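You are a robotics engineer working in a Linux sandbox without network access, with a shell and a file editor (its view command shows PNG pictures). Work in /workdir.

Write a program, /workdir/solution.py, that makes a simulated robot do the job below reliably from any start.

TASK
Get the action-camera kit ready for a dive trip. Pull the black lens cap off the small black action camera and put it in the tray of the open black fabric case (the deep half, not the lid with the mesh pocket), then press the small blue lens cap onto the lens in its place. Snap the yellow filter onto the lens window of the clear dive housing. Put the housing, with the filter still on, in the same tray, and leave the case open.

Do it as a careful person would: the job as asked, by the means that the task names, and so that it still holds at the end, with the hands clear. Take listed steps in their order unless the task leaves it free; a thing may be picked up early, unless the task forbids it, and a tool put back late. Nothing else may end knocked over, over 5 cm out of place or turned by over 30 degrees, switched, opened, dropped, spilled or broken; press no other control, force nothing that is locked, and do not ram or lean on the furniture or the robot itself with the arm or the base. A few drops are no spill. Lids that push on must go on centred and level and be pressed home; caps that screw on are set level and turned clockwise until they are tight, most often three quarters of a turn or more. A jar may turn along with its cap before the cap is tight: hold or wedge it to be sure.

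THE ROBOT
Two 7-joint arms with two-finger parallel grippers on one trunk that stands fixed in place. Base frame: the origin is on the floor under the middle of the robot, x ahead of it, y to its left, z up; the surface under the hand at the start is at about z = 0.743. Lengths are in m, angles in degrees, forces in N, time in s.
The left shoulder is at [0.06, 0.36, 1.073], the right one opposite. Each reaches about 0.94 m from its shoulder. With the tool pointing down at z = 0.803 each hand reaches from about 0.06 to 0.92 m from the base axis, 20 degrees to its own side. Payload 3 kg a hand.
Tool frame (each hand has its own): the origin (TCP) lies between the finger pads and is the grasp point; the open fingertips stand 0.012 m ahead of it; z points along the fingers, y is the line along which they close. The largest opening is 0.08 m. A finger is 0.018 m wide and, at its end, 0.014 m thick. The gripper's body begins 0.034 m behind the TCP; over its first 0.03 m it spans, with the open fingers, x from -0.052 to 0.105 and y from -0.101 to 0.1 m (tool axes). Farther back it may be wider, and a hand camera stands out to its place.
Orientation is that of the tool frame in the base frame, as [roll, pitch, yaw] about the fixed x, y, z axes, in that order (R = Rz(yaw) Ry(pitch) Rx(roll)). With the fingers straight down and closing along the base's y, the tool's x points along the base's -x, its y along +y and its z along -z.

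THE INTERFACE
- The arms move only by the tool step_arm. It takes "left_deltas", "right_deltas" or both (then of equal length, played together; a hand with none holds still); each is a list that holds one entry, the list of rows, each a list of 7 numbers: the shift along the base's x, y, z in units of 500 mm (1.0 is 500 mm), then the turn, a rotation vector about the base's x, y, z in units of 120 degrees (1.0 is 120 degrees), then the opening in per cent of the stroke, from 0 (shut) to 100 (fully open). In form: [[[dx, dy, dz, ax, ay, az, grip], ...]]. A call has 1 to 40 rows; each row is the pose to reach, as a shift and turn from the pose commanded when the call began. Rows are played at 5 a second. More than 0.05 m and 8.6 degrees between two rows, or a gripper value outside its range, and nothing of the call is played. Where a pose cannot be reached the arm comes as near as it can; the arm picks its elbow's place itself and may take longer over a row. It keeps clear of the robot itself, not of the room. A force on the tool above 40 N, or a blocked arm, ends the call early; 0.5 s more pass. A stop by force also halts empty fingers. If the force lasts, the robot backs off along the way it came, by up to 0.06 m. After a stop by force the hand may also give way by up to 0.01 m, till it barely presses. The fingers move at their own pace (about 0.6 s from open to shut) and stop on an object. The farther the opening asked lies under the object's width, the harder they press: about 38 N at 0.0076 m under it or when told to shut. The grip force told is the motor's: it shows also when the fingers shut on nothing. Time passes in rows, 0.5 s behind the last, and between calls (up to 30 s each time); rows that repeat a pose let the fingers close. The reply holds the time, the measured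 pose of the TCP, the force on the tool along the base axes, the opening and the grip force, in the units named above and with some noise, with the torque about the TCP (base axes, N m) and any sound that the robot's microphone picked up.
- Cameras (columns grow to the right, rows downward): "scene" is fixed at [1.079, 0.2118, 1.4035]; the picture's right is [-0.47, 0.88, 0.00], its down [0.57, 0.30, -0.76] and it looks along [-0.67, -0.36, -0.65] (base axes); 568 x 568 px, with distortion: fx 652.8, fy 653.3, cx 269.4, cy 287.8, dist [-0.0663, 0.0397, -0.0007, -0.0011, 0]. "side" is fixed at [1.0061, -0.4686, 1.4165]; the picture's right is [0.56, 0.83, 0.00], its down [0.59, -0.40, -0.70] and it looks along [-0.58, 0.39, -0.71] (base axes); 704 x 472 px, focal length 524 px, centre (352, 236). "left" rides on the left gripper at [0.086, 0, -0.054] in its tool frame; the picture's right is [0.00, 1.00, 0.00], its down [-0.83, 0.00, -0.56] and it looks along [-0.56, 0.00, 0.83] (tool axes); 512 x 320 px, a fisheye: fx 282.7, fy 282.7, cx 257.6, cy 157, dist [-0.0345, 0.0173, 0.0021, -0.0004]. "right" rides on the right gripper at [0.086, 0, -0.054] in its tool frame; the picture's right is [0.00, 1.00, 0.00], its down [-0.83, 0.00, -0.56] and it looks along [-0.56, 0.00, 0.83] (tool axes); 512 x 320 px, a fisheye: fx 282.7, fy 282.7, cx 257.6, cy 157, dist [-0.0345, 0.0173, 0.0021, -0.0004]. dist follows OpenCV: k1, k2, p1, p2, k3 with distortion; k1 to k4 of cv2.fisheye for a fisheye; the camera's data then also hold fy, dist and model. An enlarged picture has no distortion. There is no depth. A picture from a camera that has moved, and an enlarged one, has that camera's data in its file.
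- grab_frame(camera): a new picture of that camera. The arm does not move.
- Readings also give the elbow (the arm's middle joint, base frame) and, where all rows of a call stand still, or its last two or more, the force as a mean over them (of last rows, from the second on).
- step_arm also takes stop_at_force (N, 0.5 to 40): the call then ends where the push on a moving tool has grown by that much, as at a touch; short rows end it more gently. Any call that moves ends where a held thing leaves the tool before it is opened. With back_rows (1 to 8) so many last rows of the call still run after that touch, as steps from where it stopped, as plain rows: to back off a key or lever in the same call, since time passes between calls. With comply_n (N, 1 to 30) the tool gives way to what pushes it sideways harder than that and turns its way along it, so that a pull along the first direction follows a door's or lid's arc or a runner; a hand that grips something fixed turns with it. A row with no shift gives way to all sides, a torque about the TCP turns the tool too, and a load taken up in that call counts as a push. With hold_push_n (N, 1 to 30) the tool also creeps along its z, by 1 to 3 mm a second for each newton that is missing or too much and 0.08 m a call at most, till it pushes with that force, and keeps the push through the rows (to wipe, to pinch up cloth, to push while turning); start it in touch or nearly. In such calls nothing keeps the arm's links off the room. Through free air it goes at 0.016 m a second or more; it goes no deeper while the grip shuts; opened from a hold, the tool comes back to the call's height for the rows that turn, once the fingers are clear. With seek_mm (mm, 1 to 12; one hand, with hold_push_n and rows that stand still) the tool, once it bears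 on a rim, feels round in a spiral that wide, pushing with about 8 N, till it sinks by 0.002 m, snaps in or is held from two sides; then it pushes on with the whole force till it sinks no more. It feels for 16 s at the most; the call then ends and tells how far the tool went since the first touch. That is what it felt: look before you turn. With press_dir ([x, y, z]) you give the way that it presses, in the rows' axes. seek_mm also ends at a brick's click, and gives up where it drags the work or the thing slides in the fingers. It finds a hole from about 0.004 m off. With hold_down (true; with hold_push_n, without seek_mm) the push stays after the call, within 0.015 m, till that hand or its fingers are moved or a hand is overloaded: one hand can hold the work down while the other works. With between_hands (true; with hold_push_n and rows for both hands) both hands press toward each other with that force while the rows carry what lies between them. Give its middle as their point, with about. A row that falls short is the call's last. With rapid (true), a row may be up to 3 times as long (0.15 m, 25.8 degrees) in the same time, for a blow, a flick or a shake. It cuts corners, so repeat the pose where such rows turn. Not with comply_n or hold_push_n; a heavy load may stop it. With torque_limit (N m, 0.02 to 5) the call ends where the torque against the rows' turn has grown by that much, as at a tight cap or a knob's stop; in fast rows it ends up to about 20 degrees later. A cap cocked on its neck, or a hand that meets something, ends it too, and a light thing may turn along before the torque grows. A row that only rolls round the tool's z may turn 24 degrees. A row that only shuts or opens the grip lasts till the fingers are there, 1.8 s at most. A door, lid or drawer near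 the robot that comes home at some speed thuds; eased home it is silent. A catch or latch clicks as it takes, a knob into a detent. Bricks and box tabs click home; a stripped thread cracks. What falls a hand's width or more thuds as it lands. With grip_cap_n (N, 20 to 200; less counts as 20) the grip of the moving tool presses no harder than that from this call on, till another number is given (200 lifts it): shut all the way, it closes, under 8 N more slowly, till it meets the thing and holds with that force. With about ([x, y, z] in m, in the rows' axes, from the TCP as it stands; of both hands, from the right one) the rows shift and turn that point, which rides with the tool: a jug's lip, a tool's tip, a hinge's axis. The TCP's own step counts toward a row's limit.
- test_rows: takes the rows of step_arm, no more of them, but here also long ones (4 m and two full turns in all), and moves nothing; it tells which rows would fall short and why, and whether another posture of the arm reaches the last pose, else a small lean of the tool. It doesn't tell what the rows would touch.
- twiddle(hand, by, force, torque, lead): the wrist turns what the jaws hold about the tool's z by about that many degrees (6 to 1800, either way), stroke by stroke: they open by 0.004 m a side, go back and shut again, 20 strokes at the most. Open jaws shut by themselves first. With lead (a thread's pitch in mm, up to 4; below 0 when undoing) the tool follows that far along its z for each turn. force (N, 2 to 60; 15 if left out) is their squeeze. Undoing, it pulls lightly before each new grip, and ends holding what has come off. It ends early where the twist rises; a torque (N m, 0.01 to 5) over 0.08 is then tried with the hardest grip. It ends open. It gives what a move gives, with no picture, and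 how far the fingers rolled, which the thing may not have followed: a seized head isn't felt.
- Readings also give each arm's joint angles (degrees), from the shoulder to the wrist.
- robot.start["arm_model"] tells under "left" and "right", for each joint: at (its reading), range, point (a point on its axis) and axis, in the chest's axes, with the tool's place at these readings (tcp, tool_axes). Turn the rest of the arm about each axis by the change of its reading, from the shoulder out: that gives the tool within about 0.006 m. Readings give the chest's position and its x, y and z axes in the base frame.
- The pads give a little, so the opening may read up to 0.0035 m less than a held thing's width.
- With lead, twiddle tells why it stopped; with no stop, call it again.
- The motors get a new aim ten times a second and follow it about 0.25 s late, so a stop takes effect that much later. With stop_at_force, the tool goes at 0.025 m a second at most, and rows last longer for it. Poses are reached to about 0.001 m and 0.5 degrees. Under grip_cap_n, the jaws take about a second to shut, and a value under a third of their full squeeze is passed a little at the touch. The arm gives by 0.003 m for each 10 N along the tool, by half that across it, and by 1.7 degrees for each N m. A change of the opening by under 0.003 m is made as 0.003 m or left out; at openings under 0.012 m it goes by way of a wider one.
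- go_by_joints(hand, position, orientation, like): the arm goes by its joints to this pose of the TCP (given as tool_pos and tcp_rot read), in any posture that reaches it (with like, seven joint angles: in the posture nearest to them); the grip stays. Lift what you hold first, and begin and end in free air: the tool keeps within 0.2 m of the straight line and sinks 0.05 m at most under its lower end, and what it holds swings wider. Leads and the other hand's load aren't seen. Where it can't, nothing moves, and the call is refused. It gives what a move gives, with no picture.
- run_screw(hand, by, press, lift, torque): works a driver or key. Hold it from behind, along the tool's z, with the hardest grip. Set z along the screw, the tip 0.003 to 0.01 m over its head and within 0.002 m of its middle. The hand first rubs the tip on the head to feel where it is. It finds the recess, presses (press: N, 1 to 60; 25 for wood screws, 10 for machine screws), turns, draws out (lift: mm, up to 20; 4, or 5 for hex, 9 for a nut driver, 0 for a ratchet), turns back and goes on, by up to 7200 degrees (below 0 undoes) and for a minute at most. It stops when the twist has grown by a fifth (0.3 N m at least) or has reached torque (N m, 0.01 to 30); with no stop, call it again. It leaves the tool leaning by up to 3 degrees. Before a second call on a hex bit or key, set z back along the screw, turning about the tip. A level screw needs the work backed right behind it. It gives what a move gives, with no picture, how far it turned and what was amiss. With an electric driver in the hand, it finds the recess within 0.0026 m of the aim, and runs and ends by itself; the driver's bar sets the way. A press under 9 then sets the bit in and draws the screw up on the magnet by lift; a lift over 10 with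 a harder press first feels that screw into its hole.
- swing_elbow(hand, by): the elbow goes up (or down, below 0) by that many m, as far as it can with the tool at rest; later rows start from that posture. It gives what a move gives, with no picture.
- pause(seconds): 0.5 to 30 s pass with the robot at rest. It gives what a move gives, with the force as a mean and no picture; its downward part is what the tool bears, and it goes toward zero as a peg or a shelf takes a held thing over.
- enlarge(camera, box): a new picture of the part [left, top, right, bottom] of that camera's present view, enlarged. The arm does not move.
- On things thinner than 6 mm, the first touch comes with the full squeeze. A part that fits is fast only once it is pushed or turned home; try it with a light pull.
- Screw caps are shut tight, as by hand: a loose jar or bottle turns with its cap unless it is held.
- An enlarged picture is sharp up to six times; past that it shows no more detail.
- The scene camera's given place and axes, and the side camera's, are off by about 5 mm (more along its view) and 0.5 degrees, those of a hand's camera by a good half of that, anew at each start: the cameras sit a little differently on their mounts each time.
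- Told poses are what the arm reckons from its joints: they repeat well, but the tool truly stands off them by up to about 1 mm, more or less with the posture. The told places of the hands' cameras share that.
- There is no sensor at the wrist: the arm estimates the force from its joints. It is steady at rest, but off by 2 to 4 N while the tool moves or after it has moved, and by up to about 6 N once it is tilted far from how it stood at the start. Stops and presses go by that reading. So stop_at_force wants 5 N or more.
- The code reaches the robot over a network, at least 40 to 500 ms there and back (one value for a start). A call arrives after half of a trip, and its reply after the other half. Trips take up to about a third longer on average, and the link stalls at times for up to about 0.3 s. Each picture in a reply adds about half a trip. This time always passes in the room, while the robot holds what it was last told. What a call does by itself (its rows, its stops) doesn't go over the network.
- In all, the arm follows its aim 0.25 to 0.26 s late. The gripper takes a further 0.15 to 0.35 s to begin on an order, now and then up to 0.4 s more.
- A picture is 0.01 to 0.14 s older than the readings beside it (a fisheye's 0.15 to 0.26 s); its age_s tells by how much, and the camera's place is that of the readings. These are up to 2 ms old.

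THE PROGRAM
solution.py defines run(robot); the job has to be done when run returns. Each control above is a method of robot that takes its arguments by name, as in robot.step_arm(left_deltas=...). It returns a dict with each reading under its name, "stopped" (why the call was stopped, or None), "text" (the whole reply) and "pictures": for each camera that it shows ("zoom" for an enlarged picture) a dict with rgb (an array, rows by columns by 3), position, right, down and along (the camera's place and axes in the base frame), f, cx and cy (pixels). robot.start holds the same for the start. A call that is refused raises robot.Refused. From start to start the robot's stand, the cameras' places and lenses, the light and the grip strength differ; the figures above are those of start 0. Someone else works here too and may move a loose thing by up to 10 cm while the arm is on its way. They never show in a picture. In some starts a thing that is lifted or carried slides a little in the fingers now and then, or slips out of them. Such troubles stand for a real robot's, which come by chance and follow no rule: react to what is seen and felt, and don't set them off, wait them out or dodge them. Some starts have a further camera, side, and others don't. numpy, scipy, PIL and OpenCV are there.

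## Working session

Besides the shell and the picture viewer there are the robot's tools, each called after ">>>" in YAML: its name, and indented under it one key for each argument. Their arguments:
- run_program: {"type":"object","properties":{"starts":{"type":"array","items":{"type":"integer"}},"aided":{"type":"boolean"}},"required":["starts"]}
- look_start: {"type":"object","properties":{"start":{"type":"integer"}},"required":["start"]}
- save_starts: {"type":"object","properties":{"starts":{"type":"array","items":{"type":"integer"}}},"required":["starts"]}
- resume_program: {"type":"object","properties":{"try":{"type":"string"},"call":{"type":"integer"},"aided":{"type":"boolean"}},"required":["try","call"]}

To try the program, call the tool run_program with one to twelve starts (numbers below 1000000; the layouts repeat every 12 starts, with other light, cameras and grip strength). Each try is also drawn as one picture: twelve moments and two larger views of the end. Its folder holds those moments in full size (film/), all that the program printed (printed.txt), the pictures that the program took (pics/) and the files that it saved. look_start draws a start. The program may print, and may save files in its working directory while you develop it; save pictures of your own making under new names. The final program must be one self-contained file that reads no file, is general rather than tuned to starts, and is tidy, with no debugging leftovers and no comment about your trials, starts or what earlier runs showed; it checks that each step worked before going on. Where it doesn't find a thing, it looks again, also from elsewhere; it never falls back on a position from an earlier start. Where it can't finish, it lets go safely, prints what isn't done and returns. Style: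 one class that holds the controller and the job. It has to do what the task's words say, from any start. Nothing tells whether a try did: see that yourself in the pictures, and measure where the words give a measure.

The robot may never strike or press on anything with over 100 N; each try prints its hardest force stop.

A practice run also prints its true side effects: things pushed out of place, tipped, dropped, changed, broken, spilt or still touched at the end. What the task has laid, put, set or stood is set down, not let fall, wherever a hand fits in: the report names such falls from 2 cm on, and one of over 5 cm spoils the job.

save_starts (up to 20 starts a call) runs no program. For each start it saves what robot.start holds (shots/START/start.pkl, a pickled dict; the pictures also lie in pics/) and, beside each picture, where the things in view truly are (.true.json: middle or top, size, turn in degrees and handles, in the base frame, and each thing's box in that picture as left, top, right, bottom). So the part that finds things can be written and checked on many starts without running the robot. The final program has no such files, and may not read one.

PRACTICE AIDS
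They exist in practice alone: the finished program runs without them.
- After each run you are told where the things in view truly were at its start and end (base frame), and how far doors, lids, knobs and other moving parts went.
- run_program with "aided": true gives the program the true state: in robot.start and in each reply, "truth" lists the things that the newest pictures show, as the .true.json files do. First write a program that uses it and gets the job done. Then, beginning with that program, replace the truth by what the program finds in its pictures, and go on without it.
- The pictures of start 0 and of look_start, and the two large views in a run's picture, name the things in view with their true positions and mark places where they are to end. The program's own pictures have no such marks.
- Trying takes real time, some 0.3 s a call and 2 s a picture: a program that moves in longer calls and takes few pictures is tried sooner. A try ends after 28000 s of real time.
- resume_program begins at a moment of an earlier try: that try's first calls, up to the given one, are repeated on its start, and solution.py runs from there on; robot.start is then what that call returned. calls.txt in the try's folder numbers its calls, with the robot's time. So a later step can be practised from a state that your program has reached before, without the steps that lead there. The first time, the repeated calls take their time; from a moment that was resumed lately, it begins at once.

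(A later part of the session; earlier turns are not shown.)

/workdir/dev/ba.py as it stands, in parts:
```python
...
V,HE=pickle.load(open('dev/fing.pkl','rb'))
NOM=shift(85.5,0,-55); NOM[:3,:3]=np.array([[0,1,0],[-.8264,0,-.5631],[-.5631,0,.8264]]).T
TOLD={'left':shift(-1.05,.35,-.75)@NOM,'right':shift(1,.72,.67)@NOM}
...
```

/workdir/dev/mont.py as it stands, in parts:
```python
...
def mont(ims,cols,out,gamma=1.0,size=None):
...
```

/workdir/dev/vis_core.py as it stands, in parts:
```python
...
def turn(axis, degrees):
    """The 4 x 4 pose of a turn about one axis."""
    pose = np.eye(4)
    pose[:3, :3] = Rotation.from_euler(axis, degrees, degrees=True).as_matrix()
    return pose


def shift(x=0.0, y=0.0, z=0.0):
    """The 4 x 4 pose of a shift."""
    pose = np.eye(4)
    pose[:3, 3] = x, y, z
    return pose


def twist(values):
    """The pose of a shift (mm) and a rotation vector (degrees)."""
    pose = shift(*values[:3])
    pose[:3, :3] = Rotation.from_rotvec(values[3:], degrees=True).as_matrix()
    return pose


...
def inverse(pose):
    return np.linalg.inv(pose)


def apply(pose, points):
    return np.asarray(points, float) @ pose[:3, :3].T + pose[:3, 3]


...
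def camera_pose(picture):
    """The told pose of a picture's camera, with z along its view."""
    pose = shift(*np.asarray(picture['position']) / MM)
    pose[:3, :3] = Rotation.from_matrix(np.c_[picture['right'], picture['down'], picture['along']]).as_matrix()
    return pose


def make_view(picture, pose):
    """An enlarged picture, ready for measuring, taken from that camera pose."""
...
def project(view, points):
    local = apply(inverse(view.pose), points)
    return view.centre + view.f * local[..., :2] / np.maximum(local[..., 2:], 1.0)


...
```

```bash
cd /workdir && cat dev/base.py && cat dev/e3.py && cat dev/e4.py
```

```text
import numpy as np, cv2, pickle, time, json
from scipy.spatial.transform import Rotation as Rot

def Rz(d): return Rot.from_euler('z',d,degrees=True).as_matrix()
def Ry(d): return Rot.from_euler('y',d,degrees=True).as_matrix()
def Rx(d): return Rot.from_euler('x',d,degrees=True).as_matrix()
DOWN=np.diag([-1.,1,-1])
def project(p,P):
    P=np.asarray(P,float); d=P-p['position']
    x=d@p['right']; y=d@p['down']; z=d@p['along']
    m=p.get('model')
    if m=='fisheye':
        r=np.hypot(x,y); th=np.arctan2(r,z); k=p['dist']; t2=th*th
        s=th*(1+t2*(k[0]+t2*(k[1]+t2*(k[2]+t2*k[3]))))/np.maximum(r,1e-12)
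        a,b=x*s,y*s
    else:
        a,b=x/z,y/z
        if m=='radial':
            k=p['dist']; r2=a*a+b*b; s=1+r2*(k[0]+r2*(k[1]+r2*k[4]))
            a,b=a*s+2*k[2]*a*b+k[3]*(r2+2*a*a), b*s+k[2]*(r2+2*b*b)+2*k[3]*a*b
    return np.stack([p['cx']+p['f']*a,p['cy']+p.get('fy',p['f'])*b],-1)

def log(*a):
    with open('log.txt','a') as f: print(*a,file=f)
class Dev:
    def __init__(s,robot):
        s.r=robot; s.last=robot.start; s.n=0
        s.pos={h:np.array(s.last[h+'_tool_pos']) for h in ('left','right')}
        s.rot={h:Rot.from_euler('xyz',s.last[h+'_tcp_rot'],degrees=True).as_matrix() for h in ('left','right')}
        s.grip={h:s.last[h+'_grip_width'] for h in ('left','right')}
        s.truth={}
        s.note(robot.start)
    def note(s,rep):
        tr=rep.get('truth')
        if tr:
            if isinstance(tr,dict): tr=tr.get('things',[])
            for t in tr: s.truth[t['name']]=t
        if 'left_tool_pos' in rep: s.last=rep
        return rep
    def save(s,tag,rep):
        d={k:v for k,v in rep.items()}
        d['alltruth']=dict(s.truth); d['last']={k:v for k,v in s.last.items() if k not in('pictures','arm_model')}
        pickle.dump(d,open(f'd{s.n:03d}_{tag}.pkl','wb')); s.n+=1
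    def meas(s,h):
        return np.array(s.last[h+'_tool_pos']),Rot.from_euler('xyz',s.last[h+'_tcp_rot'],degrees=True).as_matrix()
    def move(s,h,pos=None,rot=None,grip=None,step=0.04,hold=0,show=False,**kw):
        pos=s.pos[h] if pos is None else np.array(pos,float); rot=s.rot[h] if rot is None else rot
        g=s.grip[h] if grip is None else grip
        d=pos-s.pos[h]; rv=Rot.from_matrix(rot@s.rot[h].T).as_rotvec(degrees=True)
        n=int(max(1,np.ceil(np.linalg.norm(d)/step),np.ceil(np.linalg.norm(rv)/7)))
        rows=[[*(d*i/n/.5),*(rv*i/n/120),min(100,g/.08*100)] for i in range(1,n+1)]
        rows+= [rows[-1]]*hold
        rows=[[float(v) for v in r] for r in rows]
        rep=s.note(s.r.step_arm(**{h+'_deltas':[rows]},**kw))
        s.grip[h]=g
        if rep['stopped'] or 'out of reach' in rep['text'] or 'hold_push_n' in kw or 'comply_n' in kw: s.pos[h],s.rot[h]=s.meas(h)
        else: s.pos[h],s.rot[h]=pos,rot
        log('move',h,np.round(pos,4),'->',rep[h+'_tool_pos'],rep[h+'_tcp_rot'],'F',rep[h+'_force'],'T',rep[h+'_wrist_torque'],'w',rep[h+'_grip_width'],rep[h+'_finger_force'],'t',rep['t'],rep['stopped'])
        if show: log(rep['text'])
        else:
            for l in rep['text'].split('\n'):
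                if not l.startswith(('t:','left_','right_','chest','left joints','right joints')): log('    |',l)
        return rep
    def grab(s,cam,tag=''):
        rep=s.note(s.r.grab_frame(camera=cam)); s.save(cam+'_'+tag,rep); return rep['pictures'][cam]
    def zoom(s,cam,pic,P,rad,tag=''):
        c=project(pic,P); r=rad*pic['f']/np.linalg.norm(np.array(P)-pic['position'])
        H,W=pic['rgb'].shape[:2]
        box=[int(max(0,c[0]-r)),int(max(0,c[1]-r)),int(min(W,c[0]+r)),int(min(H,c[1]+r))]
        try: rep=s.note(s.r.enlarge(camera=cam,box=box))
        except s.r.Refused as e:
            log('refused',box,e); return None
        z=rep['pictures']['zoom']
        log('zoom',cam,tag,box)
        s.save('zoom_'+cam+'_'+tag,rep); return z
    def view(s,h,P,dist,yaw=0,pitch=0):
        R=Rz(yaw)@Ry(pitch)@DOWN
        cam=np.array([.086,0,-.054]); al=np.array([-.5626,0,.8267])
        return s.move(h,np.array(P)-R@(cam+al*dist),R,hold=1)
def run(robot):
    s=Dev(robot); T=s.truth
    cam=T['action camera']; cap=np.array(T['black lens cap']['centre'])
    Rc=Rz(cam['yaw']+90)@Ry(-4)
    def L(x,y,z): return cap+Rc@np.array([x,y,z])/1e3
    Rh=Rc@Rz(90)@Ry(-40)@DOWN
    # contact: the lower edge of the fingertip
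    side=1 if (Rh[:,1]@Rc[:,0])>0 else -1
    off=Rh@np.array([.007,side*.047,.011])
    s.move('right',L(-2,-30,50)-off,Rh)
    s.move('right',L(-2,-30,4)-off,Rh,hold=2)
    s.move('right',L(-2,-30,-15)-off,Rh,step=.002,stop_at_force=6,show=False)
    print('contact local',Rc.T@(s.pos['right']+off-cap))
    Rp=Rc@Rz(-90)@Ry(-18)@DOWN
    offp=Rp@np.array([.005,0,.012])
    s.move('left',L(0,60,80)-offp,Rp,grip=.045)
    s.move('left',L(0,8,20)-offp,Rp,step=.02)
    s.move('left',L(0,0,-2)-offp,Rp,step=.005,hold=2)
    for c in ('scene','side'):
        s.zoom(c,robot.start['pictures'][c],cap+[0,0,.04],.16)
        s.zoom(c,robot.start['pictures'][c],cap,.05)
    s.move('right',hold=4,hold_push_n=20,hold_down=True,press_dir=[float(v) for v in -Rc[:,2]])
    s.move('left',grip=0,hold=3)
    s.grab('left'); s.grab('right')
    for i in range(12):
        s.move('left',s.pos['left']+Rc[:,2]*.001,hold=2)
        print('   right F',s.last['right_force'],s.last['right_tool_pos'])
    s.grab('left'); s.grab('right')
    print(T['black lens cap'],T['action camera'])
    s.move('left',s.pos['left']+Rc@[0,.03,.04],hold=2)
    s.move('right',s.pos['right']+Rc@[0,-.01,.04],hold=2)
    for c in ('scene','side'):
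        s.zoom(c,robot.start['pictures'][c],cap,.05)
def run(robot):
    s=Dev(robot); T=s.truth
    s.grip['left']=0
    T['yellow dive filter']={'centre':[0.593, 0.119, 0.748],'yaw':-92}
    pics={c:s.grab(c) for c in ('scene','side')}
    s.move('right',[.4,-.5,.98],DOWN)
    tr=T['black storage case tray']; Rt=Rz(tr['yaw']+90); c=np.array(tr['top'])
    Rp=Rz(-15)@Ry(-18)@DOWN; offp=Rp@np.array([.005,0,.012])
    s.move('left',[.62,-.15,.86],Rp)
    P=c+Rt@np.array([-.028,-.018,.0015])
    s.move('left',P+[0,0,.05]-offp,Rp)
    s.move('left',P+[0,0,.01]-offp,Rp,step=.02)
    s.move('left',P+[0,0,-.005]-offp,Rp,step=.002,stop_at_force=5)
    s.zoom('side',pics['side'],c,.1)
    s.move('left',grip=.038,hold=3)
    s.move('left',s.pos['left']+[0,0,.08])
    s.grab('left')
    print(T['black lens cap'],T.get('steel pin'))
    b=T['blue lens cap']; P=np.array(b['centre']); R=Rz(b['yaw']+90)@DOWN
    s.move('left',P+[0,0,.07],R,grip=.05)
    s.move('left',P+[0,0,.01],R,step=.02,hold=1)
    s.move('left',grip=.0335,hold=3)
    s.move('left',P+[0,0,.06],R,hold=1)
    p=s.grab('left'); s.zoom('left',p,s.pos['left']+[0,0,-.01],.035,'held')
    cam=T['action camera']; Rc=Rz(cam['yaw']+90)@Ry(-4); print(cam,T['blue lens cap'])
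    cap=np.array(cam['centre'])+Rc@np.array([-.0078,.0152,.0145])
    R=Rc@DOWN; n=Rc[:,2]
    s.move('left',cap+n*.035,R,hold=1)
    s.move('left',cap+n*.02,R,hold=1)
    p=s.grab('left'); s.zoom('left',p,cap,.04,'over')
    for i in range(9):
        s.move('left',cap+n*(.018-.002*i),R,hold=2)
        if 'click' in s.last['text']: break
    s.zoom('left',p,cap,.04,'on'); print(T['action camera'],T['blue lens cap'])
    s.move('left',cap+n*.0095,R,hold=1)
    s.move('left',grip=.045,hold=3)
    s.move('left',cap+n*.08,R)
    b=T['yellow dive filter']; P=np.array(b['centre'])+[-.001,-.001,0]; R=Rz(b['yaw']+90)@DOWN
    s.move('left',P+[0,0,.1],R,grip=.07)
    s.move('left',P+[0,0,.0085],R,step=.02,hold=1)
    s.move('left',grip=0,hold=3)
    s.move('left',P+[0,0,.07],R,hold=1)
    p=s.grab('left'); s.zoom('left',p,s.pos['left']+[0,0,-.01],.045,'held')
    h=T['clear dive housing']; Rh=Rz(h['yaw']+90); R=Rh@DOWN
    w=np.array(h['centre'])+Rh@np.array([.016,-.014,.0175])
    s.move('left',w+[0,0,.04],R,hold=1)
    s.move('left',w+[0,0,.018],R,hold=1)
    p=s.grab('left'); s.zoom('left',p,w,.05,'over'); s.zoom('side',pics['side'],w,.05)
    for i in range(10):
        s.move('left',w+[0,0,.016-.002*i],R,hold=2)
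        if 'click' in s.last['text']: break
    s.zoom('left',p,w,.05,'on'); print(T['clear dive housing'],T['yellow dive filter'])
    s.move('left',s.meas('left')[0],R,hold=1)
    s.move('left',grip=.07,hold=3)
    s.move('left',w+[-.05,.1,.15],R)
    s.zoom('side',pics['side'],w,.05);s.zoom('side',pics['side'],cap,.05)
```

```bash
cd /workdir && cat dev/e5.py && cat dev/ba.py && cat dev/fing.py && cat dev/pk.py dev/mont.py dev/ortho.py
```

```text
def run(robot):
    s=Dev(robot); T=s.truth
    pics=robot.start['pictures']
    s.move('left',[.5,.42,.86]); s.move('right',[.5,-.35,.86])
    for h in ('left','right'):
        for g in (0,.04,.08):
            s.move(h,grip=g,hold=2)
            for box in ([[166,200,346,320]] if g==0 else [[90,205,220,320],[292,205,422,320]] if g==.04 else [[45,205,165,320],[347,205,467,320]]):
                s.save(f'zoom_{h}_finger',s.note(robot.enlarge(camera=h,box=box)))
    s.move('left',[.4,.5,1.0])
    for n,r in (('black lens cap',.06),('blue lens cap',.03),('clear dive housing',.058),('yellow dive filter',.04)):
        P=T[n]['centre']
        for dist,yaw,pitch in ((.17,0,0),(.2,0,25),(.18,70,10),(.18,140,10),(.18,-60,-5)):
            s.view('right',P,dist,yaw,pitch)
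            p,R=s.meas('right'); pic=dict(pics['right']); pic['position']=p+R@[.086,0,-.054]; pic['right']=R[:,1]; pic['down']=R@[-.8267,0,-.5626]; pic['along']=R@[-.5626,0,.8267]
            s.zoom('right',pic,P,r,n.split()[0])
    P=np.array(T['black storage case tray']['top'])+[0,0,.02]
    for dist,yaw,pitch in ((.25,0,0),(.22,0,20),(.22,70,20),(.22,120,10)):
        s.view('right',P,dist,yaw,pitch)
        s.save('zoom_right_tray',s.note(robot.enlarge(camera='right',box=[126,30,386,290])))
import sys; sys.path.insert(0,'dev')
from vis_core import *; import glob,pickle; from mont import mont
from scipy.optimize import least_squares
np.set_printoptions(suppress=True,precision=2,linewidth=150)
S=SimpleNamespace
V,HE=pickle.load(open('dev/fing.pkl','rb'))
NOM=shift(85.5,0,-55); NOM[:3,:3]=np.array([[0,1,0],[-.8264,0,-.5631],[-.5631,0,.8264]]).T
TOLD={'left':shift(-1.05,.35,-.75)@NOM,'right':shift(1,.72,.67)@NOM}
def camera(p):
    return S(cover=block(p[12:14],p[14:16],p[16],0,p[17]),parts=[
      contour('line',(0,0,p[3]),p[0:2],p[2],120,under=True,width=1.4),
      contour('dark',(p[4],p[5],0),p[6:8],.6,64,under=True),
      contour('line',p[8:11],(p[11],p[11]),p[11],20,under=True,width=.6),
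      contour('dark',(p[12],p[13],0),p[14:16],p[16],80,rounded(p[19],p[17],p[18]))])
def blue(p): return S(cover=None,parts=[contour('blue',(0,0,0),p[0:2],p[2],100,rounded(0,p[3],p[4]))])
def filt(p): return S(cover=None,parts=[contour('bright',(0,0,0),p[0:2],p[2],120,[(0,8.5),(p[3],10)],hole=True),
     contour('dark',(p[8],p[9],0),p[4:6],p[6],80,[(0,p[7]),(0,p[10]),(-1,10)])])
def housing(p):
    return S(cover=block((0,0),p[0:2],p[2],p[3],0),parts=[
      contour('dark',(0,0,0),p[0:2],p[2],100,[(0,p[3]),(0,-1),(-.7,0)]),
      contour('any',(0,0,0),p[4:6],p[6],80,[(0,p[7]),(0,0)],hole=True),
      contour('line',p[8:11],p[11:13],p[13],140,under=True),
      contour('line',p[14:17],p[17:19],p[19],100,under=True)])
OBJ={'black':(camera,[21.3,31.2,7.5,-.3,-9.45,-17.5,7.65,11.5,10.9,-21.3,.8,2.4,-6.9,15,16.5,18,8,7,1.5,0],'action camera',turn('y',-4)@shift(-3,-.5,10.5)),
 'blue':(blue,[16.5,18,8,7,1.5],'blue lens cap',shift(0,0,-3.5)),
 'yellow':(filt,[18.2,22.3,4,1.5,24.5,28.7,10,0,0,0,7],'yellow dive filter',shift(-.5,-.5,-5)),
 'clear':(housing,[17.7,22.4,6,-3,14,18.8,3,-3,-9,14,-8,27.3,37.2,10,-9,14,-34,27.3,37.2,10],'clear dive housing',shift(15,-15,17.5))}
def draw(view,model,pose,reach=.6):
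    im=(255*(np.clip(view.rgb[...,::-1],0,255)/255)**.65).astype(np.uint8).copy()
    for e in all_edges(model,[view],pose,reach):
        for u,f in zip(project(view,apply(pose,e.points)),e.found): cv2.circle(im,tuple((u*8).round().astype(int)),6,(0,255,0) if f else (0,0,255),-1,cv2.LINE_AA,3)
    return im
if __name__=='__main__':
    items=[]
    for k,s in enumerate((0,1,3)):
        for tag,(fn,p0,name,off) in OBJ.items():
            vs=[]
            for f in sorted(glob.glob(f'runs/007_start{s}/d*zoom_right_{tag}.pkl')+(glob.glob(f'runs/002_start0/d*zoom_right_{tag}.pkl') if s==0 else [])):
                d=pickle.load(open(f,'rb')); pic=d['pictures']['zoom']; tool=camera_pose(pic)@inverse(TOLD['right'])
                if any(np.linalg.norm(tool[:3,3]-v.tool[:3,3])<3 for v in vs): continue
                v=make_view(pic,None); v.tool=tool; v.he=NOM@twist(HE[2*k+1][:6]); v.pose=tool@v.he; v.f*=1+HE[2*k+1][6]/100; v.d=np.zeros(3)
                t=d['alltruth'][name]; u=project(v,np.array(t['centre'])*1e3)
                if u.min()>100 and u.max()<412: vs.append(v)
            pose=shift(*np.array(t['centre'])*1e3)@turn('z',t['yaw']+90)@off
            it=S(tag=tag,views=vs,true=pose,s=s); it.pose=fit(fn(np.array(p0,float)),vs,pose,[5,5,5,.1,.1,3]); items.append(it)
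    P={t:np.array(o[1],float) for t,o in OBJ.items()}; G=np.zeros(6); G[0]=-.3
    def place(v,G,d): v.pose=shift(*d)@v.tool@twist(G)@v.he
    def obs(it,model,reach):
        out=[]
        for v in it.views:
            place(v,G,v.d); b=v.clear.copy()
            if model.cover is not None: blot(b,v,apply(it.pose,model.cover))
            for j,part in enumerate(model.parts):
                cl=b if part.under else v.clear
                e=find_edges(v,part,it.pose,reach,cl)
                if e is None: continue
                pts=silhouette(part,apply(inverse(it.pose),v.pose[:3,3])); idx=np.flatnonzero(sample(cl,project(v,apply(it.pose,pts)))>0)
                out.append((v,j,idx[e.found],e.pixels[e.found],e.across[e.found],e.scale))
        return out
    def res(it,x):
        n=len(P[it.tag]); model=OBJ[it.tag][0](P[it.tag]+x[6:6+n]); pose=it.pose@twist(x[6+n:12+n])
        for i,v in enumerate(it.views): place(v,G+x[:6],v.d+x[12+n+3*i:15+n+3*i])
        return np.concatenate([((px-project(v,apply(pose,silhouette(model.parts[j],apply(inverse(pose),v.pose[:3,3]))[idx])))*ac).sum(1)/sc for v,j,idx,px,ac,sc in it.obs])
    for reach in (2.5,2,1.5,1,1,.7,.7,.5,.5):
        off={}; n=6
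        for t in P: off[t]=n; n+=len(P[t])
        for it in items: it.idx=np.r_[0:6,off[it.tag]:off[it.tag]+len(P[it.tag]),n:n+6+3*len(it.views)]; it.o=n; n+=6+3*len(it.views)
        H=np.zeros((n,n)); g=np.zeros(n)
        def prior(i,val,sig): H[i,i]+=1/np.asarray(sig)**2; g[i]-=val/np.asarray(sig)**2
        prior(np.arange(6),G,[2,2,2,.5,.5,.5])
        for t in P: prior(off[t]+np.arange(len(P[t])),P[t]-OBJ[t][1],1.5)
        for it in items:
            it.obs=obs(it,OBJ[it.tag][0](P[it.tag]),reach); m=len(it.idx); r=res(it,np.zeros(m)); it.r=r
            J=np.stack([(res(it,.01*e)-r)/.01 for e in np.eye(m)],1); w=1/(1+(r/(.3*reach))**2)/.3**2
            H[np.ix_(it.idx,it.idx)]+=J.T@(w[:,None]*J); g[it.idx]-=J.T@(w*r)
            prior(it.o+np.arange(6),untwist(inverse(it.true)@it.pose),[5,5,5,.5,.5,3])
            for i,v in enumerate(it.views): prior(it.o+6+3*i+np.arange(3),v.d,.3)
        x=np.linalg.solve(H,g); G+=x[:6]
        for t in P: P[t]+=x[off[t]:off[t]+len(P[t])]
        for it in items:
            it.pose=it.pose@twist(x[it.o:it.o+6])
            for i,v in enumerate(it.views): v.d=v.d+x[it.o+6+3*i:it.o+9+3*i]; place(v,G,v.d)
    print('G',G)
    for t in P: print(t,P[t])
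    for it in items: print(it.s,it.tag,len(it.views),untwist(inverse(it.true)@it.pose),'z %.1f med %.3f d %.2f'%(it.pose[2,3],np.median(abs(it.r)),np.std([v.d for v in it.views])),'agree %.2f'%agreement(OBJ[it.tag][0](P[it.tag]),it.views,it.pose))
    mont([draw(it.views[j],OBJ[it.tag][0](P[it.tag]),it.pose) for j in (0,-1) for it in items[:4]],4,'dev/out/a.png',1,480)
import sys; sys.path.insert(0,'dev')
from base import *; import glob; from mont import mont
from scipy.optimize import least_squares
from scipy.ndimage import map_coordinates, gaussian_filter1d
A0=np.array([[0,1,0],[-.8264,0,-.5631],[-.5631,0,.8264]])
V0=np.array([[9,14.4,10],[9,9.4,10],[9,9.4,-6],[9,14.4,-6],[9,16,-6],[9,8,-6],[-9,8,-6],[12,25.5,-25],[12,25.5,-32]],float)
# segments: a,b  (bright side on the right of a->b for the y<0 finger)
SEG=[(0,1),(1,2),(3,0),(5,6),(7,4),(2,5),(4,3),(8,7)]
def proj(p,he,P):
    q=Rot.from_rotvec(he[3:6],degrees=True).inv().apply((P-[85.5,0,-55])@A0.T-he[:3])
    return np.c_[p['cx']+p['f']*(1+he[6]/100)*q[:,0]/q[:,2],p['cy']+p['f']*(1+he[6]/100)*q[:,1]/q[:,2]]
def load(runs):
    inst=[]
    for r in runs:
        for h in ('left','right'):
            vs=[]
            for f in sorted(glob.glob(f'{r}/d*_{h}_finger.pkl')):
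                d=pickle.load(open(f,'rb')); p=d['pictures']['zoom']; p['w']=d['last'][h+'_grip_width']*500
                p['g']=cv2.GaussianBlur(p['rgb'].astype(np.float32).mean(2),(0,0),.8); vs.append(p)
            inst.append(vs)
    return inst
def verts(V,p,sg,he): 
    w=p['w'] if p['w']>1 else he[7]
    return V*[1,sg,1]+[0,sg*w,0]
def measure(V,vs,he,R):
    M=[]
    for i,p in enumerate(vs):
        for sg in (-1,1):
            U=proj(p,he,verts(V,p,sg,he))
            for a,b in SEG:
                L=np.linalg.norm(U[b]-U[a]); t=(U[b]-U[a])/L; n=np.array([-t[1],t[0]])*-sg
                s=np.arange(3,L-3,3.); c=U[a]+s[:,None]*t
                c=c[((c>R+2)&(c<510-R)).all(1)]
                if not len(c): continue
                o=np.arange(-R-1,R+1.1,.5); Q=c[:,None]+o[None,:,None]*n
                g=gaussian_filter1d(map_coordinates(p['g'],[Q[...,1],Q[...,0]],order=1),1.5,order=1,axis=1)
                k=np.argmax(g[:,2:-2],1)+2; r=np.arange(len(c)); y0,y1,y2=g[r,k-1],g[r,k],g[r,k+1]
                ok=(y1>2)&(y1>=y0)&(y1>=y2); off=o[k]+.25*(y0-y2)/(y0-2*y1+y2-1e-9)
                M.append((i,sg,a,b,(c+off[:,None]*n)[ok]))
    return M
def resid(V,vs,he,M):
    out=[]; U={(i,sg):proj(p,he,verts(V,p,sg,he)) for i,p in enumerate(vs) for sg in (-1,1)}
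    for i,sg,a,b,c in M:
        u=U[i,sg]; t=u[b]-u[a]; t/=np.linalg.norm(t); out.append((c-u[a])@[-t[1],t[0]])
    return np.concatenate(out)
if __name__=='__main__':
    inst=load(sys.argv[1:]); HE=np.zeros((len(inst),8)); HE[:,7]=-1; V=V0.copy()
    for R in (45,30,20,12,8,5):
        for k,vs in enumerate(inst):
            M=measure(V,vs,HE[k],R)
            HE[k]=least_squares(lambda h:np.r_[resid(V,vs,h,M),h[3:7]*30,(h[7]+1)*10],HE[k],loss='soft_l1',f_scale=R/6).x
    for R in (10,6,4,3):
        Ms=[measure(V,vs,HE[k],R) for k,vs in enumerate(inst)]
        def f(x):
            V=x[:27].reshape(-1,3); H=x[27:].reshape(-1,8)
            return np.concatenate([resid(V,vs,H[k],Ms[k]) for k,vs in enumerate(inst)]+[(V-V0).ravel()*.3,H[:,3:7].ravel()*1])
        r=least_squares(f,np.r_[V.ravel(),HE.ravel()],loss='soft_l1',f_scale=.5,max_nfev=20); V=r.x[:27].reshape(-1,3); HE=r.x[27:].reshape(-1,8)
    np.set_printoptions(suppress=True,precision=2); print(V,'\n',HE,np.median(abs(r.fun)))
    pickle.dump((V,HE),open('dev/fing.pkl','wb'))
import sys; sys.path.insert(0,'dev')
import pickle
from mont import mont
mont([list(pickle.load(open(f,'rb'))['pictures'].values())[0]['rgb'][...,::-1] for f in sys.argv[5:]],int(sys.argv[2]),sys.argv[1],float(sys.argv[3]),int(sys.argv[4]))
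import sys,cv2,numpy as np
def mont(ims,cols,out,gamma=1.0,size=None):
    ims=[cv2.imread(i) if isinstance(i,str) else i for i in ims]
    if size: ims=[cv2.resize(i,None,fx=size/max(i.shape[:2]),fy=size/max(i.shape[:2]),interpolation=cv2.INTER_AREA) for i in ims]
    h=max(i.shape[0] for i in ims); w=max(i.shape[1] for i in ims)
    rows=-(-len(ims)//cols)
    M=np.zeros((rows*h,cols*w,3),np.uint8)
    for k,i in enumerate(ims):
        if i.ndim==2: i=np.dstack([i]*3)
        M[k//cols*h:k//cols*h+i.shape[0],k%cols*w:k%cols*w+i.shape[1]]=i
    M=(255*(M/255.)**gamma).astype(np.uint8)
    cv2.imwrite(out,M)
if __name__=='__main__':
    mont(sys.argv[5:],int(sys.argv[2]),sys.argv[1],float(sys.argv[3]),int(sys.argv[4]))
import sys; sys.path.insert(0,'dev')
from base import *; import glob; from mont import mont
def ortho(p,O,R,half,px=640):
    g=np.linspace(-half,half,px); X,Y=np.meshgrid(g,g,indexing='ij')
    u=project(p,O+(np.stack([X,Y,0*X],-1)/1e3)@R.T).astype(np.float32)
    im=cv2.remap(p['rgb'][...,::-1],u[...,0],u[...,1],cv2.INTER_CUBIC); im=(255*(im/255.)**.6).astype(np.uint8)
    st=10 if half<70 else 20
    for a in range(-200,201,st):
        k=int(round((a+half)/(2*half)*(px-1)))
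        cv2.putText(im,str(a),(k-8,10),0,.35,(0,255,255)); cv2.putText(im,str(a),(0,k+4),0,.35,(0,255,255))
        for b in range(-200,201,st):
            cv2.circle(im,(k,int(round((b+half)/(2*half)*(px-1)))),1,(0,0,255) if a*b==0 else (0,255,0),-1)
    return im
if __name__=='__main__':
    L=lambda f:pickle.load(open(glob.glob(f)[0],'rb'))['pictures']['zoom']
    mont([ortho(L('runs/002_start0/d010*'),np.array([.614,-.221,.7715]),Rz(-5)@Ry(-4),60),ortho(L('runs/002_start0/d014*'),np.array([.598,-.021,.775]),Rz(-2),60),ortho(L('runs/007_start0/d032*'),np.array([.746,-.141,.779]),Rz(8),100)],3,'dev/out/a.png')
```

View /workdir/start0/pics/000_scene.png

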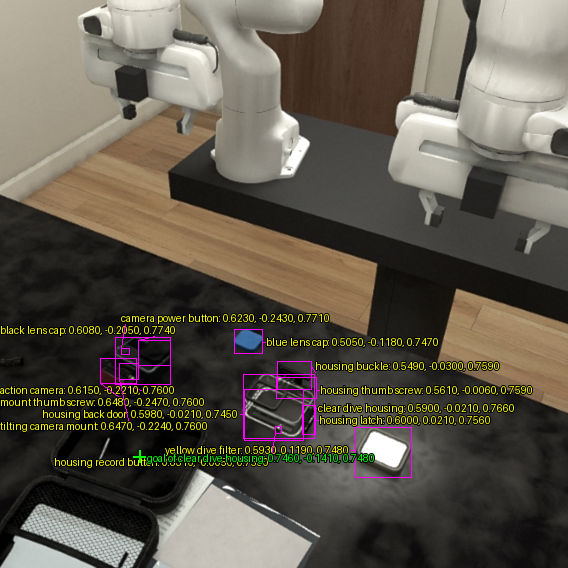

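```bash
cd /workdir && ls runs/007_start0 runs/002_start0 runs/003_start0 runs/004_start0 runs/005_start0 runs/006_start0 | head -200; ls shots/0 shots/0/pics; cat shots/0/pics/*scene.true.json | head -c 5000
```

```text
runs/002_start0:
calls.txt
d000_zoom_scene_camera.pkl
d001_zoom_scene_housing.pkl
d002_zoom_side_camera.pkl
d003_zoom_side_housing.pkl
d004_zoom_side_filter.pkl
d005_zoom_side_blue.pkl
d006_zoom_side_tray.pkl
d007_right_black.pkl
d008_zoom_right_black.pkl
d009_right_black.pkl
d010_zoom_right_black.pkl
d011_right_clear.pkl
d012_zoom_right_clear.pkl
d013_right_clear.pkl
d014_zoom_right_clear.pkl
d015_right_blue.pkl
d016_zoom_right_blue.pkl
d017_right_blue.pkl
d018_zoom_right_blue.pkl
d019_right_yellow.pkl
d020_zoom_right_yellow.pkl
d021_right_yellow.pkl
d022_zoom_right_yellow.pkl
d023_right_tray.pkl
d024_zoom_right_tray.pkl
film
film.png
pics
printed.txt
solution.py

runs/003_start0:
calls.txt
d000_zoom_scene_x.pkl
d001_zoom_scene_x.pkl
d002_zoom_scene_y.pkl
d003_zoom_scene_y.pkl
d004_right_open.pkl
d005_zoom_open.pkl
d006_right_half.pkl
d007_zoom_half.pkl
d008_right_shut.pkl
d009_zoom_shut.pkl
film
film.png
pics
printed.txt
solution.py

runs/004_start0:
calls.txt
d000_zoom_scene_.pkl
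d001_zoom_scene_.pkl
d002_zoom_side_.pkl
d003_zoom_side_.pkl
d004_left_.pkl
d005_right_.pkl
d006_left_.pkl
d007_right_.pkl
d008_zoom_scene_.pkl
d009_zoom_side_.pkl
film
film.png
pics
printed.txt
solution.py

runs/005_start0:
calls.txt
d000_scene_.pkl
d001_side_.pkl
d002_zoom_side_.pkl
d003_left_.pkl
d004_left_.pkl
d005_zoom_left_held.pkl
d006_left_.pkl
d007_zoom_left_over.pkl
d008_zoom_left_on.pkl
film
film.png
pics
printed.txt
solution.py

runs/006_start0:
calls.txt
d000_scene_.pkl
d001_side_.pkl
d002_zoom_side_.pkl
d003_left_.pkl
d004_left_.pkl
d005_zoom_left_held.pkl
d006_left_.pkl
d007_zoom_left_over.pkl
d008_zoom_left_on.pkl
d009_left_.pkl
d010_zoom_left_held.pkl
d011_left_.pkl
d012_zoom_left_over.pkl
d013_zoom_side_.pkl
d014_zoom_left_on.pkl
d015_zoom_side_.pkl
d016_zoom_side_.pkl
film
film.png
pics
printed.txt
solution.py

runs/007_start0:
calls.txt
d000_zoom_left_finger.pkl
d001_zoom_left_finger.pkl
d002_zoom_left_finger.pkl
d003_zoom_left_finger.pkl
d004_zoom_left_finger.pkl
d005_zoom_right_finger.pkl
d006_zoom_right_finger.pkl
d007_zoom_right_finger.pkl
d008_zoom_right_finger.pkl
d009_zoom_right_finger.pkl
d010_zoom_right_black.pkl
d011_zoom_right_black.pkl
d012_zoom_right_black.pkl
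d013_zoom_right_black.pkl
d014_zoom_right_black.pkl
d015_zoom_right_blue.pkl
d016_zoom_right_blue.pkl
d017_zoom_right_blue.pkl
d018_zoom_right_blue.pkl
d019_zoom_right_blue.pkl
d020_zoom_right_clear.pkl
d021_zoom_right_clear.pkl
d022_zoom_right_clear.pkl
d023_zoom_right_clear.pkl
d024_zoom_right_clear.pkl
d025_zoom_right_yellow.pkl
d026_zoom_right_yellow.pkl
d027_zoom_right_yellow.pkl
d028_zoom_right_yellow.pkl
d029_zoom_right_yellow.pkl
d030_zoom_right_tray.pkl
d031_zoom_right_tray.pkl
d032_zoom_right_tray.pkl
d033_zoom_right_tray.pkl
film
film.png
log.txt
pics
printed.txt
solution.py
shots/0:
pics
start.pkl

shots/0/pics:
000_left.json
000_left.png
000_left.true.json
000_right.json
000_right.png
000_right.true.json
000_scene.json
000_scene.png
000_scene.true.json
000_side.json
000_side.png
000_side.true.json
{"time_s": 0.0, "things": [{"name": "action camera", "centre": [0.615, -0.221, 0.76], "size": [0.066, 0.048, 0.031], "yaw": -95.0, "tilt": 4, "foot_top_z": [0.743, 0.777], "box": [115, 337, 170, 384]}, {"name": "clear dive housing", "centre": [0.59, -0.021, 0.766], "size": [0.078, 0.074, 0.035], "yaw": -92.0, "tilt": 0, "foot_top_z": [0.748, 0.783], "box": [243, 374, 314, 438]}, {"name": "black storage case tray", "top": [0.746, -0.141, 0.748], "size": [0.136, 0.096], "yaw": -82.0}, {"name": "yellow dive filter", "centre": [0.593, 0.119, 0.748], "size": [0.059, 0.051, 0.01], "yaw": -92.0, "tilt": 0, "foot_top_z": [0.743, 0.753], "box": [355, 427, 411, 477]}, {"name": "camera record button", "centre": [0.59, -0.236, 0.756], "handles": [[0.589, -0.236, 0.756]], "moves": "slides", "axis": [0.99, -0.08, 0.07], "now": -0.0, "shut_open": [0.0, 0.001]}, {"name": "housing thumb screw", "centre": [0.561, -0.006, 0.759], "handles": [[0.561, 0.006, 0.759]], "moves": "turns",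 "axis": [0.03, 1.0, 0.0], "pivot": [0.56, -0.029, 0.759], "now": 0.0, "shut_open": [0.0, 180.0], "box": [276, 377, 316, 398]}, {"name": "housing latch", "centre": [0.6, 0.021, 0.756], "handles": [[0.6, 0.023, 0.746]], "moves": "turns", "axis": [1.0, -0.03, 0.0], "pivot": [0.6, 0.02, 0.768], "now": -0.0, "shut_open": [0.0, 80.0], "box": [302, 405, 315, 434]}, {"name": "black lens cap", "centre": [0.608, -0.205, 0.774], "size": [0.036, 0.033, 0.007], "yaw": -95.0, "tilt": 4, "foot_top_z": [0.77, 0.779], "box": [138, 340, 170, 365]}, {"name": "camera power button", "centre": [0.623, -0.243, 0.771], "handles": [[0.623, -0.243, 0.772]], "moves": "slides", "axis": [0.07, -0.01, -1.0], "now": -0.0, "shut_open": [0.0, 0.001], "box": [121, 348, 129, 354]}, {"name": "camera battery door", "centre": [0.612, -0.255, 0.757], "handles": [[0.611, -0.256, 0.765]], "moves": "turns", "axis": [0.99, -0.08, 0.07], "pivot": [0.613, -0.255, 0.748], "now": 0.2, "shut_open": [0.0, 90.0]}, {"name": "housing buckle", "centre": [0.549, -0.03, 0.759], "handles": [[0.547, -0.029, 0.769]], "moves": "turns", "axis": [-0.03, -1.0, 0.0], "pivot": [0.56, -0.029, 0.759], "now": 0.0, "shut_open": [0.0, -50.0], "box": [277, 361, 311, 389]}, {"name": "blue lens cap", "centre": [0.505, -0.118, 0.747], "size": [0.036, 0.033, 0.007], "yaw": -92.0, "tilt": 0, "foot_top_z": [0.743, 0.75], "box": [234, 329, 262, 353]}, {"name": "housing record button", "centre": [0.631, -0.005, 0.759], "handles": [[0.633, -0.006, 0.759]], "moves": "slides", "axis": [-1.0, 0.03, 0.0], "now": -0.0, "shut_open": [0.0, 0.003], "box": [275, 426, 281, 433]}, {"name": "mount thumb screw", "centre": [0.648, -0.247, 0.76], "handles": [[0.647, -0.259, 0.76]], "moves": "turns", "axis": [-0.08, -1.0, 0.0], "pivot": [0.65, -0.224, 0.76], "now":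 0.0, "shut_open": [0.0, 180.0], "box": [100, 358, 136, 383]}, {"name": "housing back door", "centre": [0.598, -0.021, 0.745], "handles": [[0.62, 0.015, 0.746]], "moves": "turns", "axis": [-1.0, 0.03, 0.0], "pivot": [0.597, -0.061, 0.748], "now": -0.0, "shut_open": [0.0, 150.0], "box": [244, 389, 303, 440]}, {"name": "tilting camera mount", "centre": [0.647, -0.224, 0.76], "size": [0.022, 0.02, 0.016], "yaw": -95.0, "tilt": 4, "foot_top_z": [0.751, 0.768], "box": [119, 363, 138, 379]}]}
```

```bash
cd /workdir && python3 dev/pk.py dev/out/a.png 4 0.6 400 runs/007_start0/d03[0-3]* runs/007_start1/d03[0-3]* runs/007_start3/d03[0-3]*
```

```text
(no output)
```

View /workdir/dev/out/a.png

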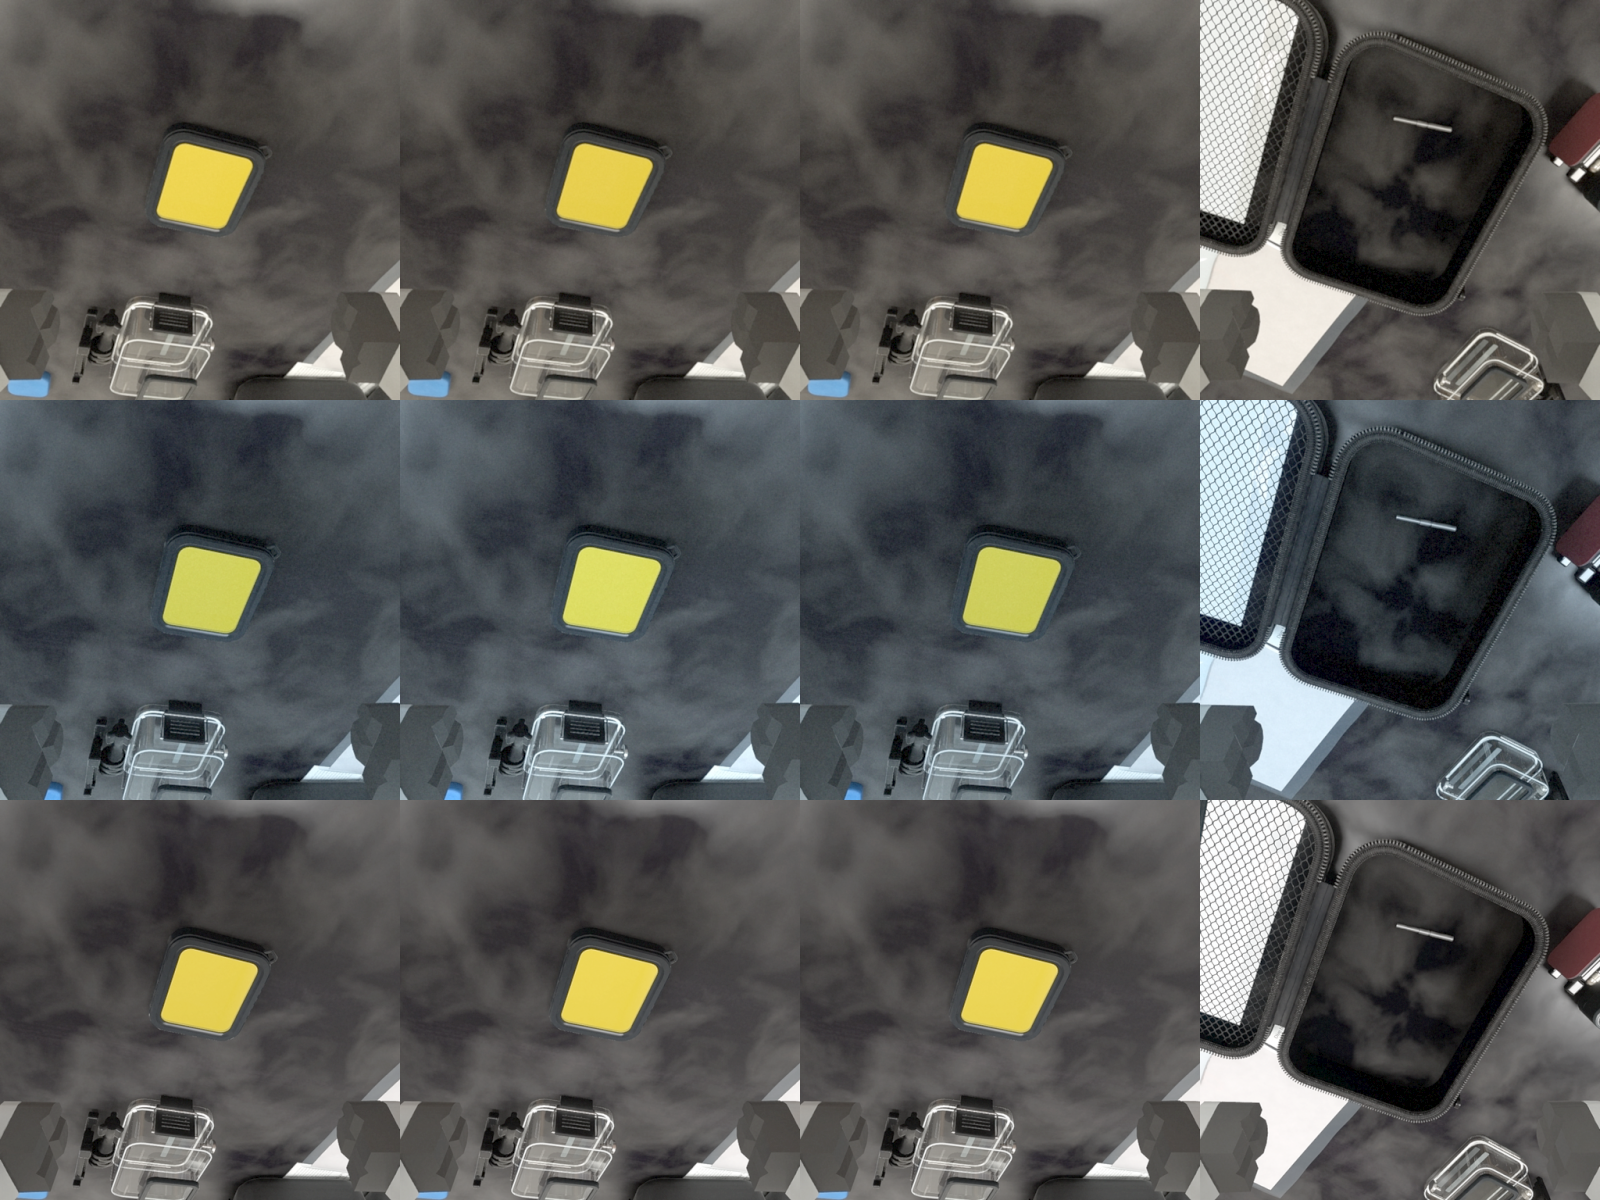

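```bash
cd /workdir && cat > dev/lst2.py <<'EOF'
import json,glob,numpy as np,pickle
for s in range(20):
    T={}
    for f in glob.glob(f'shots/{s}/pics/*.true.json'):
        for t in json.load(open(f))['things']: T[t['name']]=t
    st=pickle.load(open(f'shots/{s}/start.pkl','rb'))
    o=[]
    for n in ('action camera','blue lens cap','clear dive housing','yellow dive filter','black storage case tray'):
        t=T.get(n)
        o.append('%4d %4d %3d %3d'%(*(np.array(t.get('centre',t.get('top')))*1e3),t['yaw']+90) if t else ' '*17)
    print('%2d'%s,' | '.join(o),'|',np.round(st['left_tool_pos'],2),np.round(st['right_tool_pos'],2),np.round(st['chest position'],3))
EOF
python3 dev/lst2.py
cat > dev/t1.py <<'EOF'
import sys; sys.path.insert(0,'dev')
from ba import *
def orthov(v,pose,half,px=800,gamma=.55,st=10):
    g=np.linspace(-half,half,px); X,Y=np.meshgrid(g,g,indexing='ij')
    u=project(v,apply(pose,np.stack([X,Y,0*X],-1))).astype(np.float32)
    im=cv2.remap(v.rgb[...,::-1].clip(0,255),u[...,0],u[...,1],cv2.INTER_CUBIC).clip(0,255); im=(255*(im/255.)**gamma).astype(np.uint8)
    for a in range(-200,201,st):
        k=int(round((a+half)/(2*half)*(px-1)))
        cv2.putText(im,str(a),(k-8,10),0,.35,(0,255,255)); cv2.putText(im,str(a),(0,k+4),0,.35,(0,255,255))
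        for b in range(-200,201,st):
            cv2.circle(im,(k,int(round((b+half)/(2*half)*(px-1)))),1,(0,0,255) if a*b==0 else (0,255,0),-1)
    return im
def load(f,k,h='right'):
    d=pickle.load(open(glob.glob(f)[0],'rb')); pic=d['pictures']['zoom']; tool=camera_pose(pic)@inverse(TOLD[h])
    v=make_view(pic,tool@twist([-.46,.08,.11,0,.05,.04])@NOM@twist(HE[2*k+(h=='right')][:6])); v.tool=tool; v.truth=d['alltruth']; v.last=d['last']; return v
if __name__=='__main__':
    vs=[load('runs/007_start0/d033*',0),load('runs/002_start0/d024*',0)]
    t=vs[0].truth['black storage case tray']; pose=shift(*np.array(t['top'])*1e3)@turn('z',t['yaw']+90)@shift(0,0,31)
    mont([orthov(v,pose,100) for v in vs],2,'dev/out/a.png')
EOF
python3 dev/t1.py
```

```text
 0  615 -221 760  -5 |  505 -118 747  -2 |  590  -21 766  -2 |  593  119 748  -2 |  746 -141 748   8 | [0.49 0.15 1.03] [ 0.41 -0.31  1.01] [ 0.    -0.     1.073]
 1  620 -195 751  -5 |                   |  596    5 757  -2 |  600  145 739  -2 |  751 -116 739   8 | [0.52 0.19 1.03] [ 0.5  -0.27  1.04] [0.    0.    1.073]
 2  661 -129 749   2 |                   |  612   67 755   5 |  598  207 737   5 |  781  -34 737  15 | [0.59 0.3  1.01] [ 0.64 -0.27  1.01] [0.    0.    1.073]
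 3  619 -254 752  -7 |                   |  602  -53 757  -4 |  610   87 740  -4 |  753 -179 740   6 | [0.63 0.18 1.03] [ 0.56 -0.39  1.02] [0.    0.    1.073]
 4  644 -105 757   2 |  521  -17 743   5 |  594   90 762   5 |  579  229 744   5 |  763  -10 745  16 | [0.6  0.29 1.05] [ 0.5  -0.22  1.01] [ 0.    -0.     1.073]
 5  676  -94 767   2 |                   |  628  102 772   5 |  615  242 755   5 |  796    1 755  15 | [0.48 0.19 1.05] [ 0.59 -0.22  1.04] [ 0.    -0.     1.073]
 6  619 -260 753  -8 |                   |  603  -59 758  -5 |  613   81 741  -5 |  753 -186 741   6 | [0.65 0.17 0.95] [ 0.49 -0.31  1.01] [0.    0.    1.073]
 7  623 -159 751   0 |                   |  583   38 757   2 |  575  179 739   2 |  747  -69 739  13 | [0.5  0.24 1.03] [ 0.58 -0.33  1.02] [-0.     0.     1.073]
 8  668  -78 766   3 |  545    8 753   6 |  616  116 772   6 |  600  256 754   6 |  787   19 754  16 | [0.59 0.25 1.06] [ 0.53 -0.21  1.  ] [0.    0.    1.073]
 9  616 -244 767  -7 |                   |  600  -44 772  -4 |  609   97 755  -4 |  750 -170 755   6 | [0.62 0.1  1.06] [ 0.53 -0.42  1.03] [-0.     0.     1.073]
10  639 -112 755   4 |  514  -28 741   7 |  584   81 760   7 |  565  220 743   7 |  756  -13 743  17 | [0.49 0.2  1.03] [ 0.5  -0.21  1.04] [0.    0.    1.073]
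11  698  -86 764   3 |                   |  646  108 769   6 |  629  247 751   6 |  817   11 752  16 | [0.53 0.24 0.99] [ 0.64 -0.17  1.03] [ 0.    -0.     1.073]
12  616 -221 765  -5 |  505 -118 751  -2 |  590  -21 770  -2 |  593  119 753  -2 |  746 -141 753   8 | [0.67 0.13 1.04] [ 0.45 -0.27  1.03] [-0.    -0.     1.073]
13  620 -195 759  -5 |                   |  596    5 765  -2 |  600  145 747  -2 |  751 -116 747   8 | [0.67 0.14 1.04] [ 0.46 -0.27  1.07] [-0.     0.     1.073]
14  661 -129 764   2 |                   |  612   67 769   5 |  598  207 752   5 |  781  -34 752  15 | [0.59 0.28 0.98] [ 0.56 -0.23  1.01] [-0.    -0.     1.073]
15  619 -254 751  -7 |                   |  602  -53 757  -4 |  610   87 739  -4 |  753 -179 739   6 | [0.6  0.19 1.05] [ 0.52 -0.38  1.03] [ 0.    -0.     1.073]
16  644 -106 761   2 |                   |  594   90 766   5 |  579  229 749   5 |  763  -10 749  16 | [0.6  0.28 1.04] [ 0.65 -0.2   1.03] [ 0.    -0.     1.073]
17  676  -94 764   2 |                   |  628  102 770   5 |  615  242 752   5 |  796    1 752  15 | [0.48 0.28 1.02] [ 0.57 -0.21  1.06] [-0.     0.     1.073]
18  619 -260 748  -8 |  513 -152 735  -5 |  603  -59 754  -5 |  613   81 736  -5 |  753 -186 736   6 | [0.67 0.16 1.05] [ 0.48 -0.27  0.99] [-0.     0.     1.073]
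19  623 -159 755  -1 |                   |  583   38 760   2 |  575  179 743   2 |  747  -69 743  13 | [0.62 0.18 1.  ] [ 0.52 -0.22  1.06] [-0.     0.     1.073]
```

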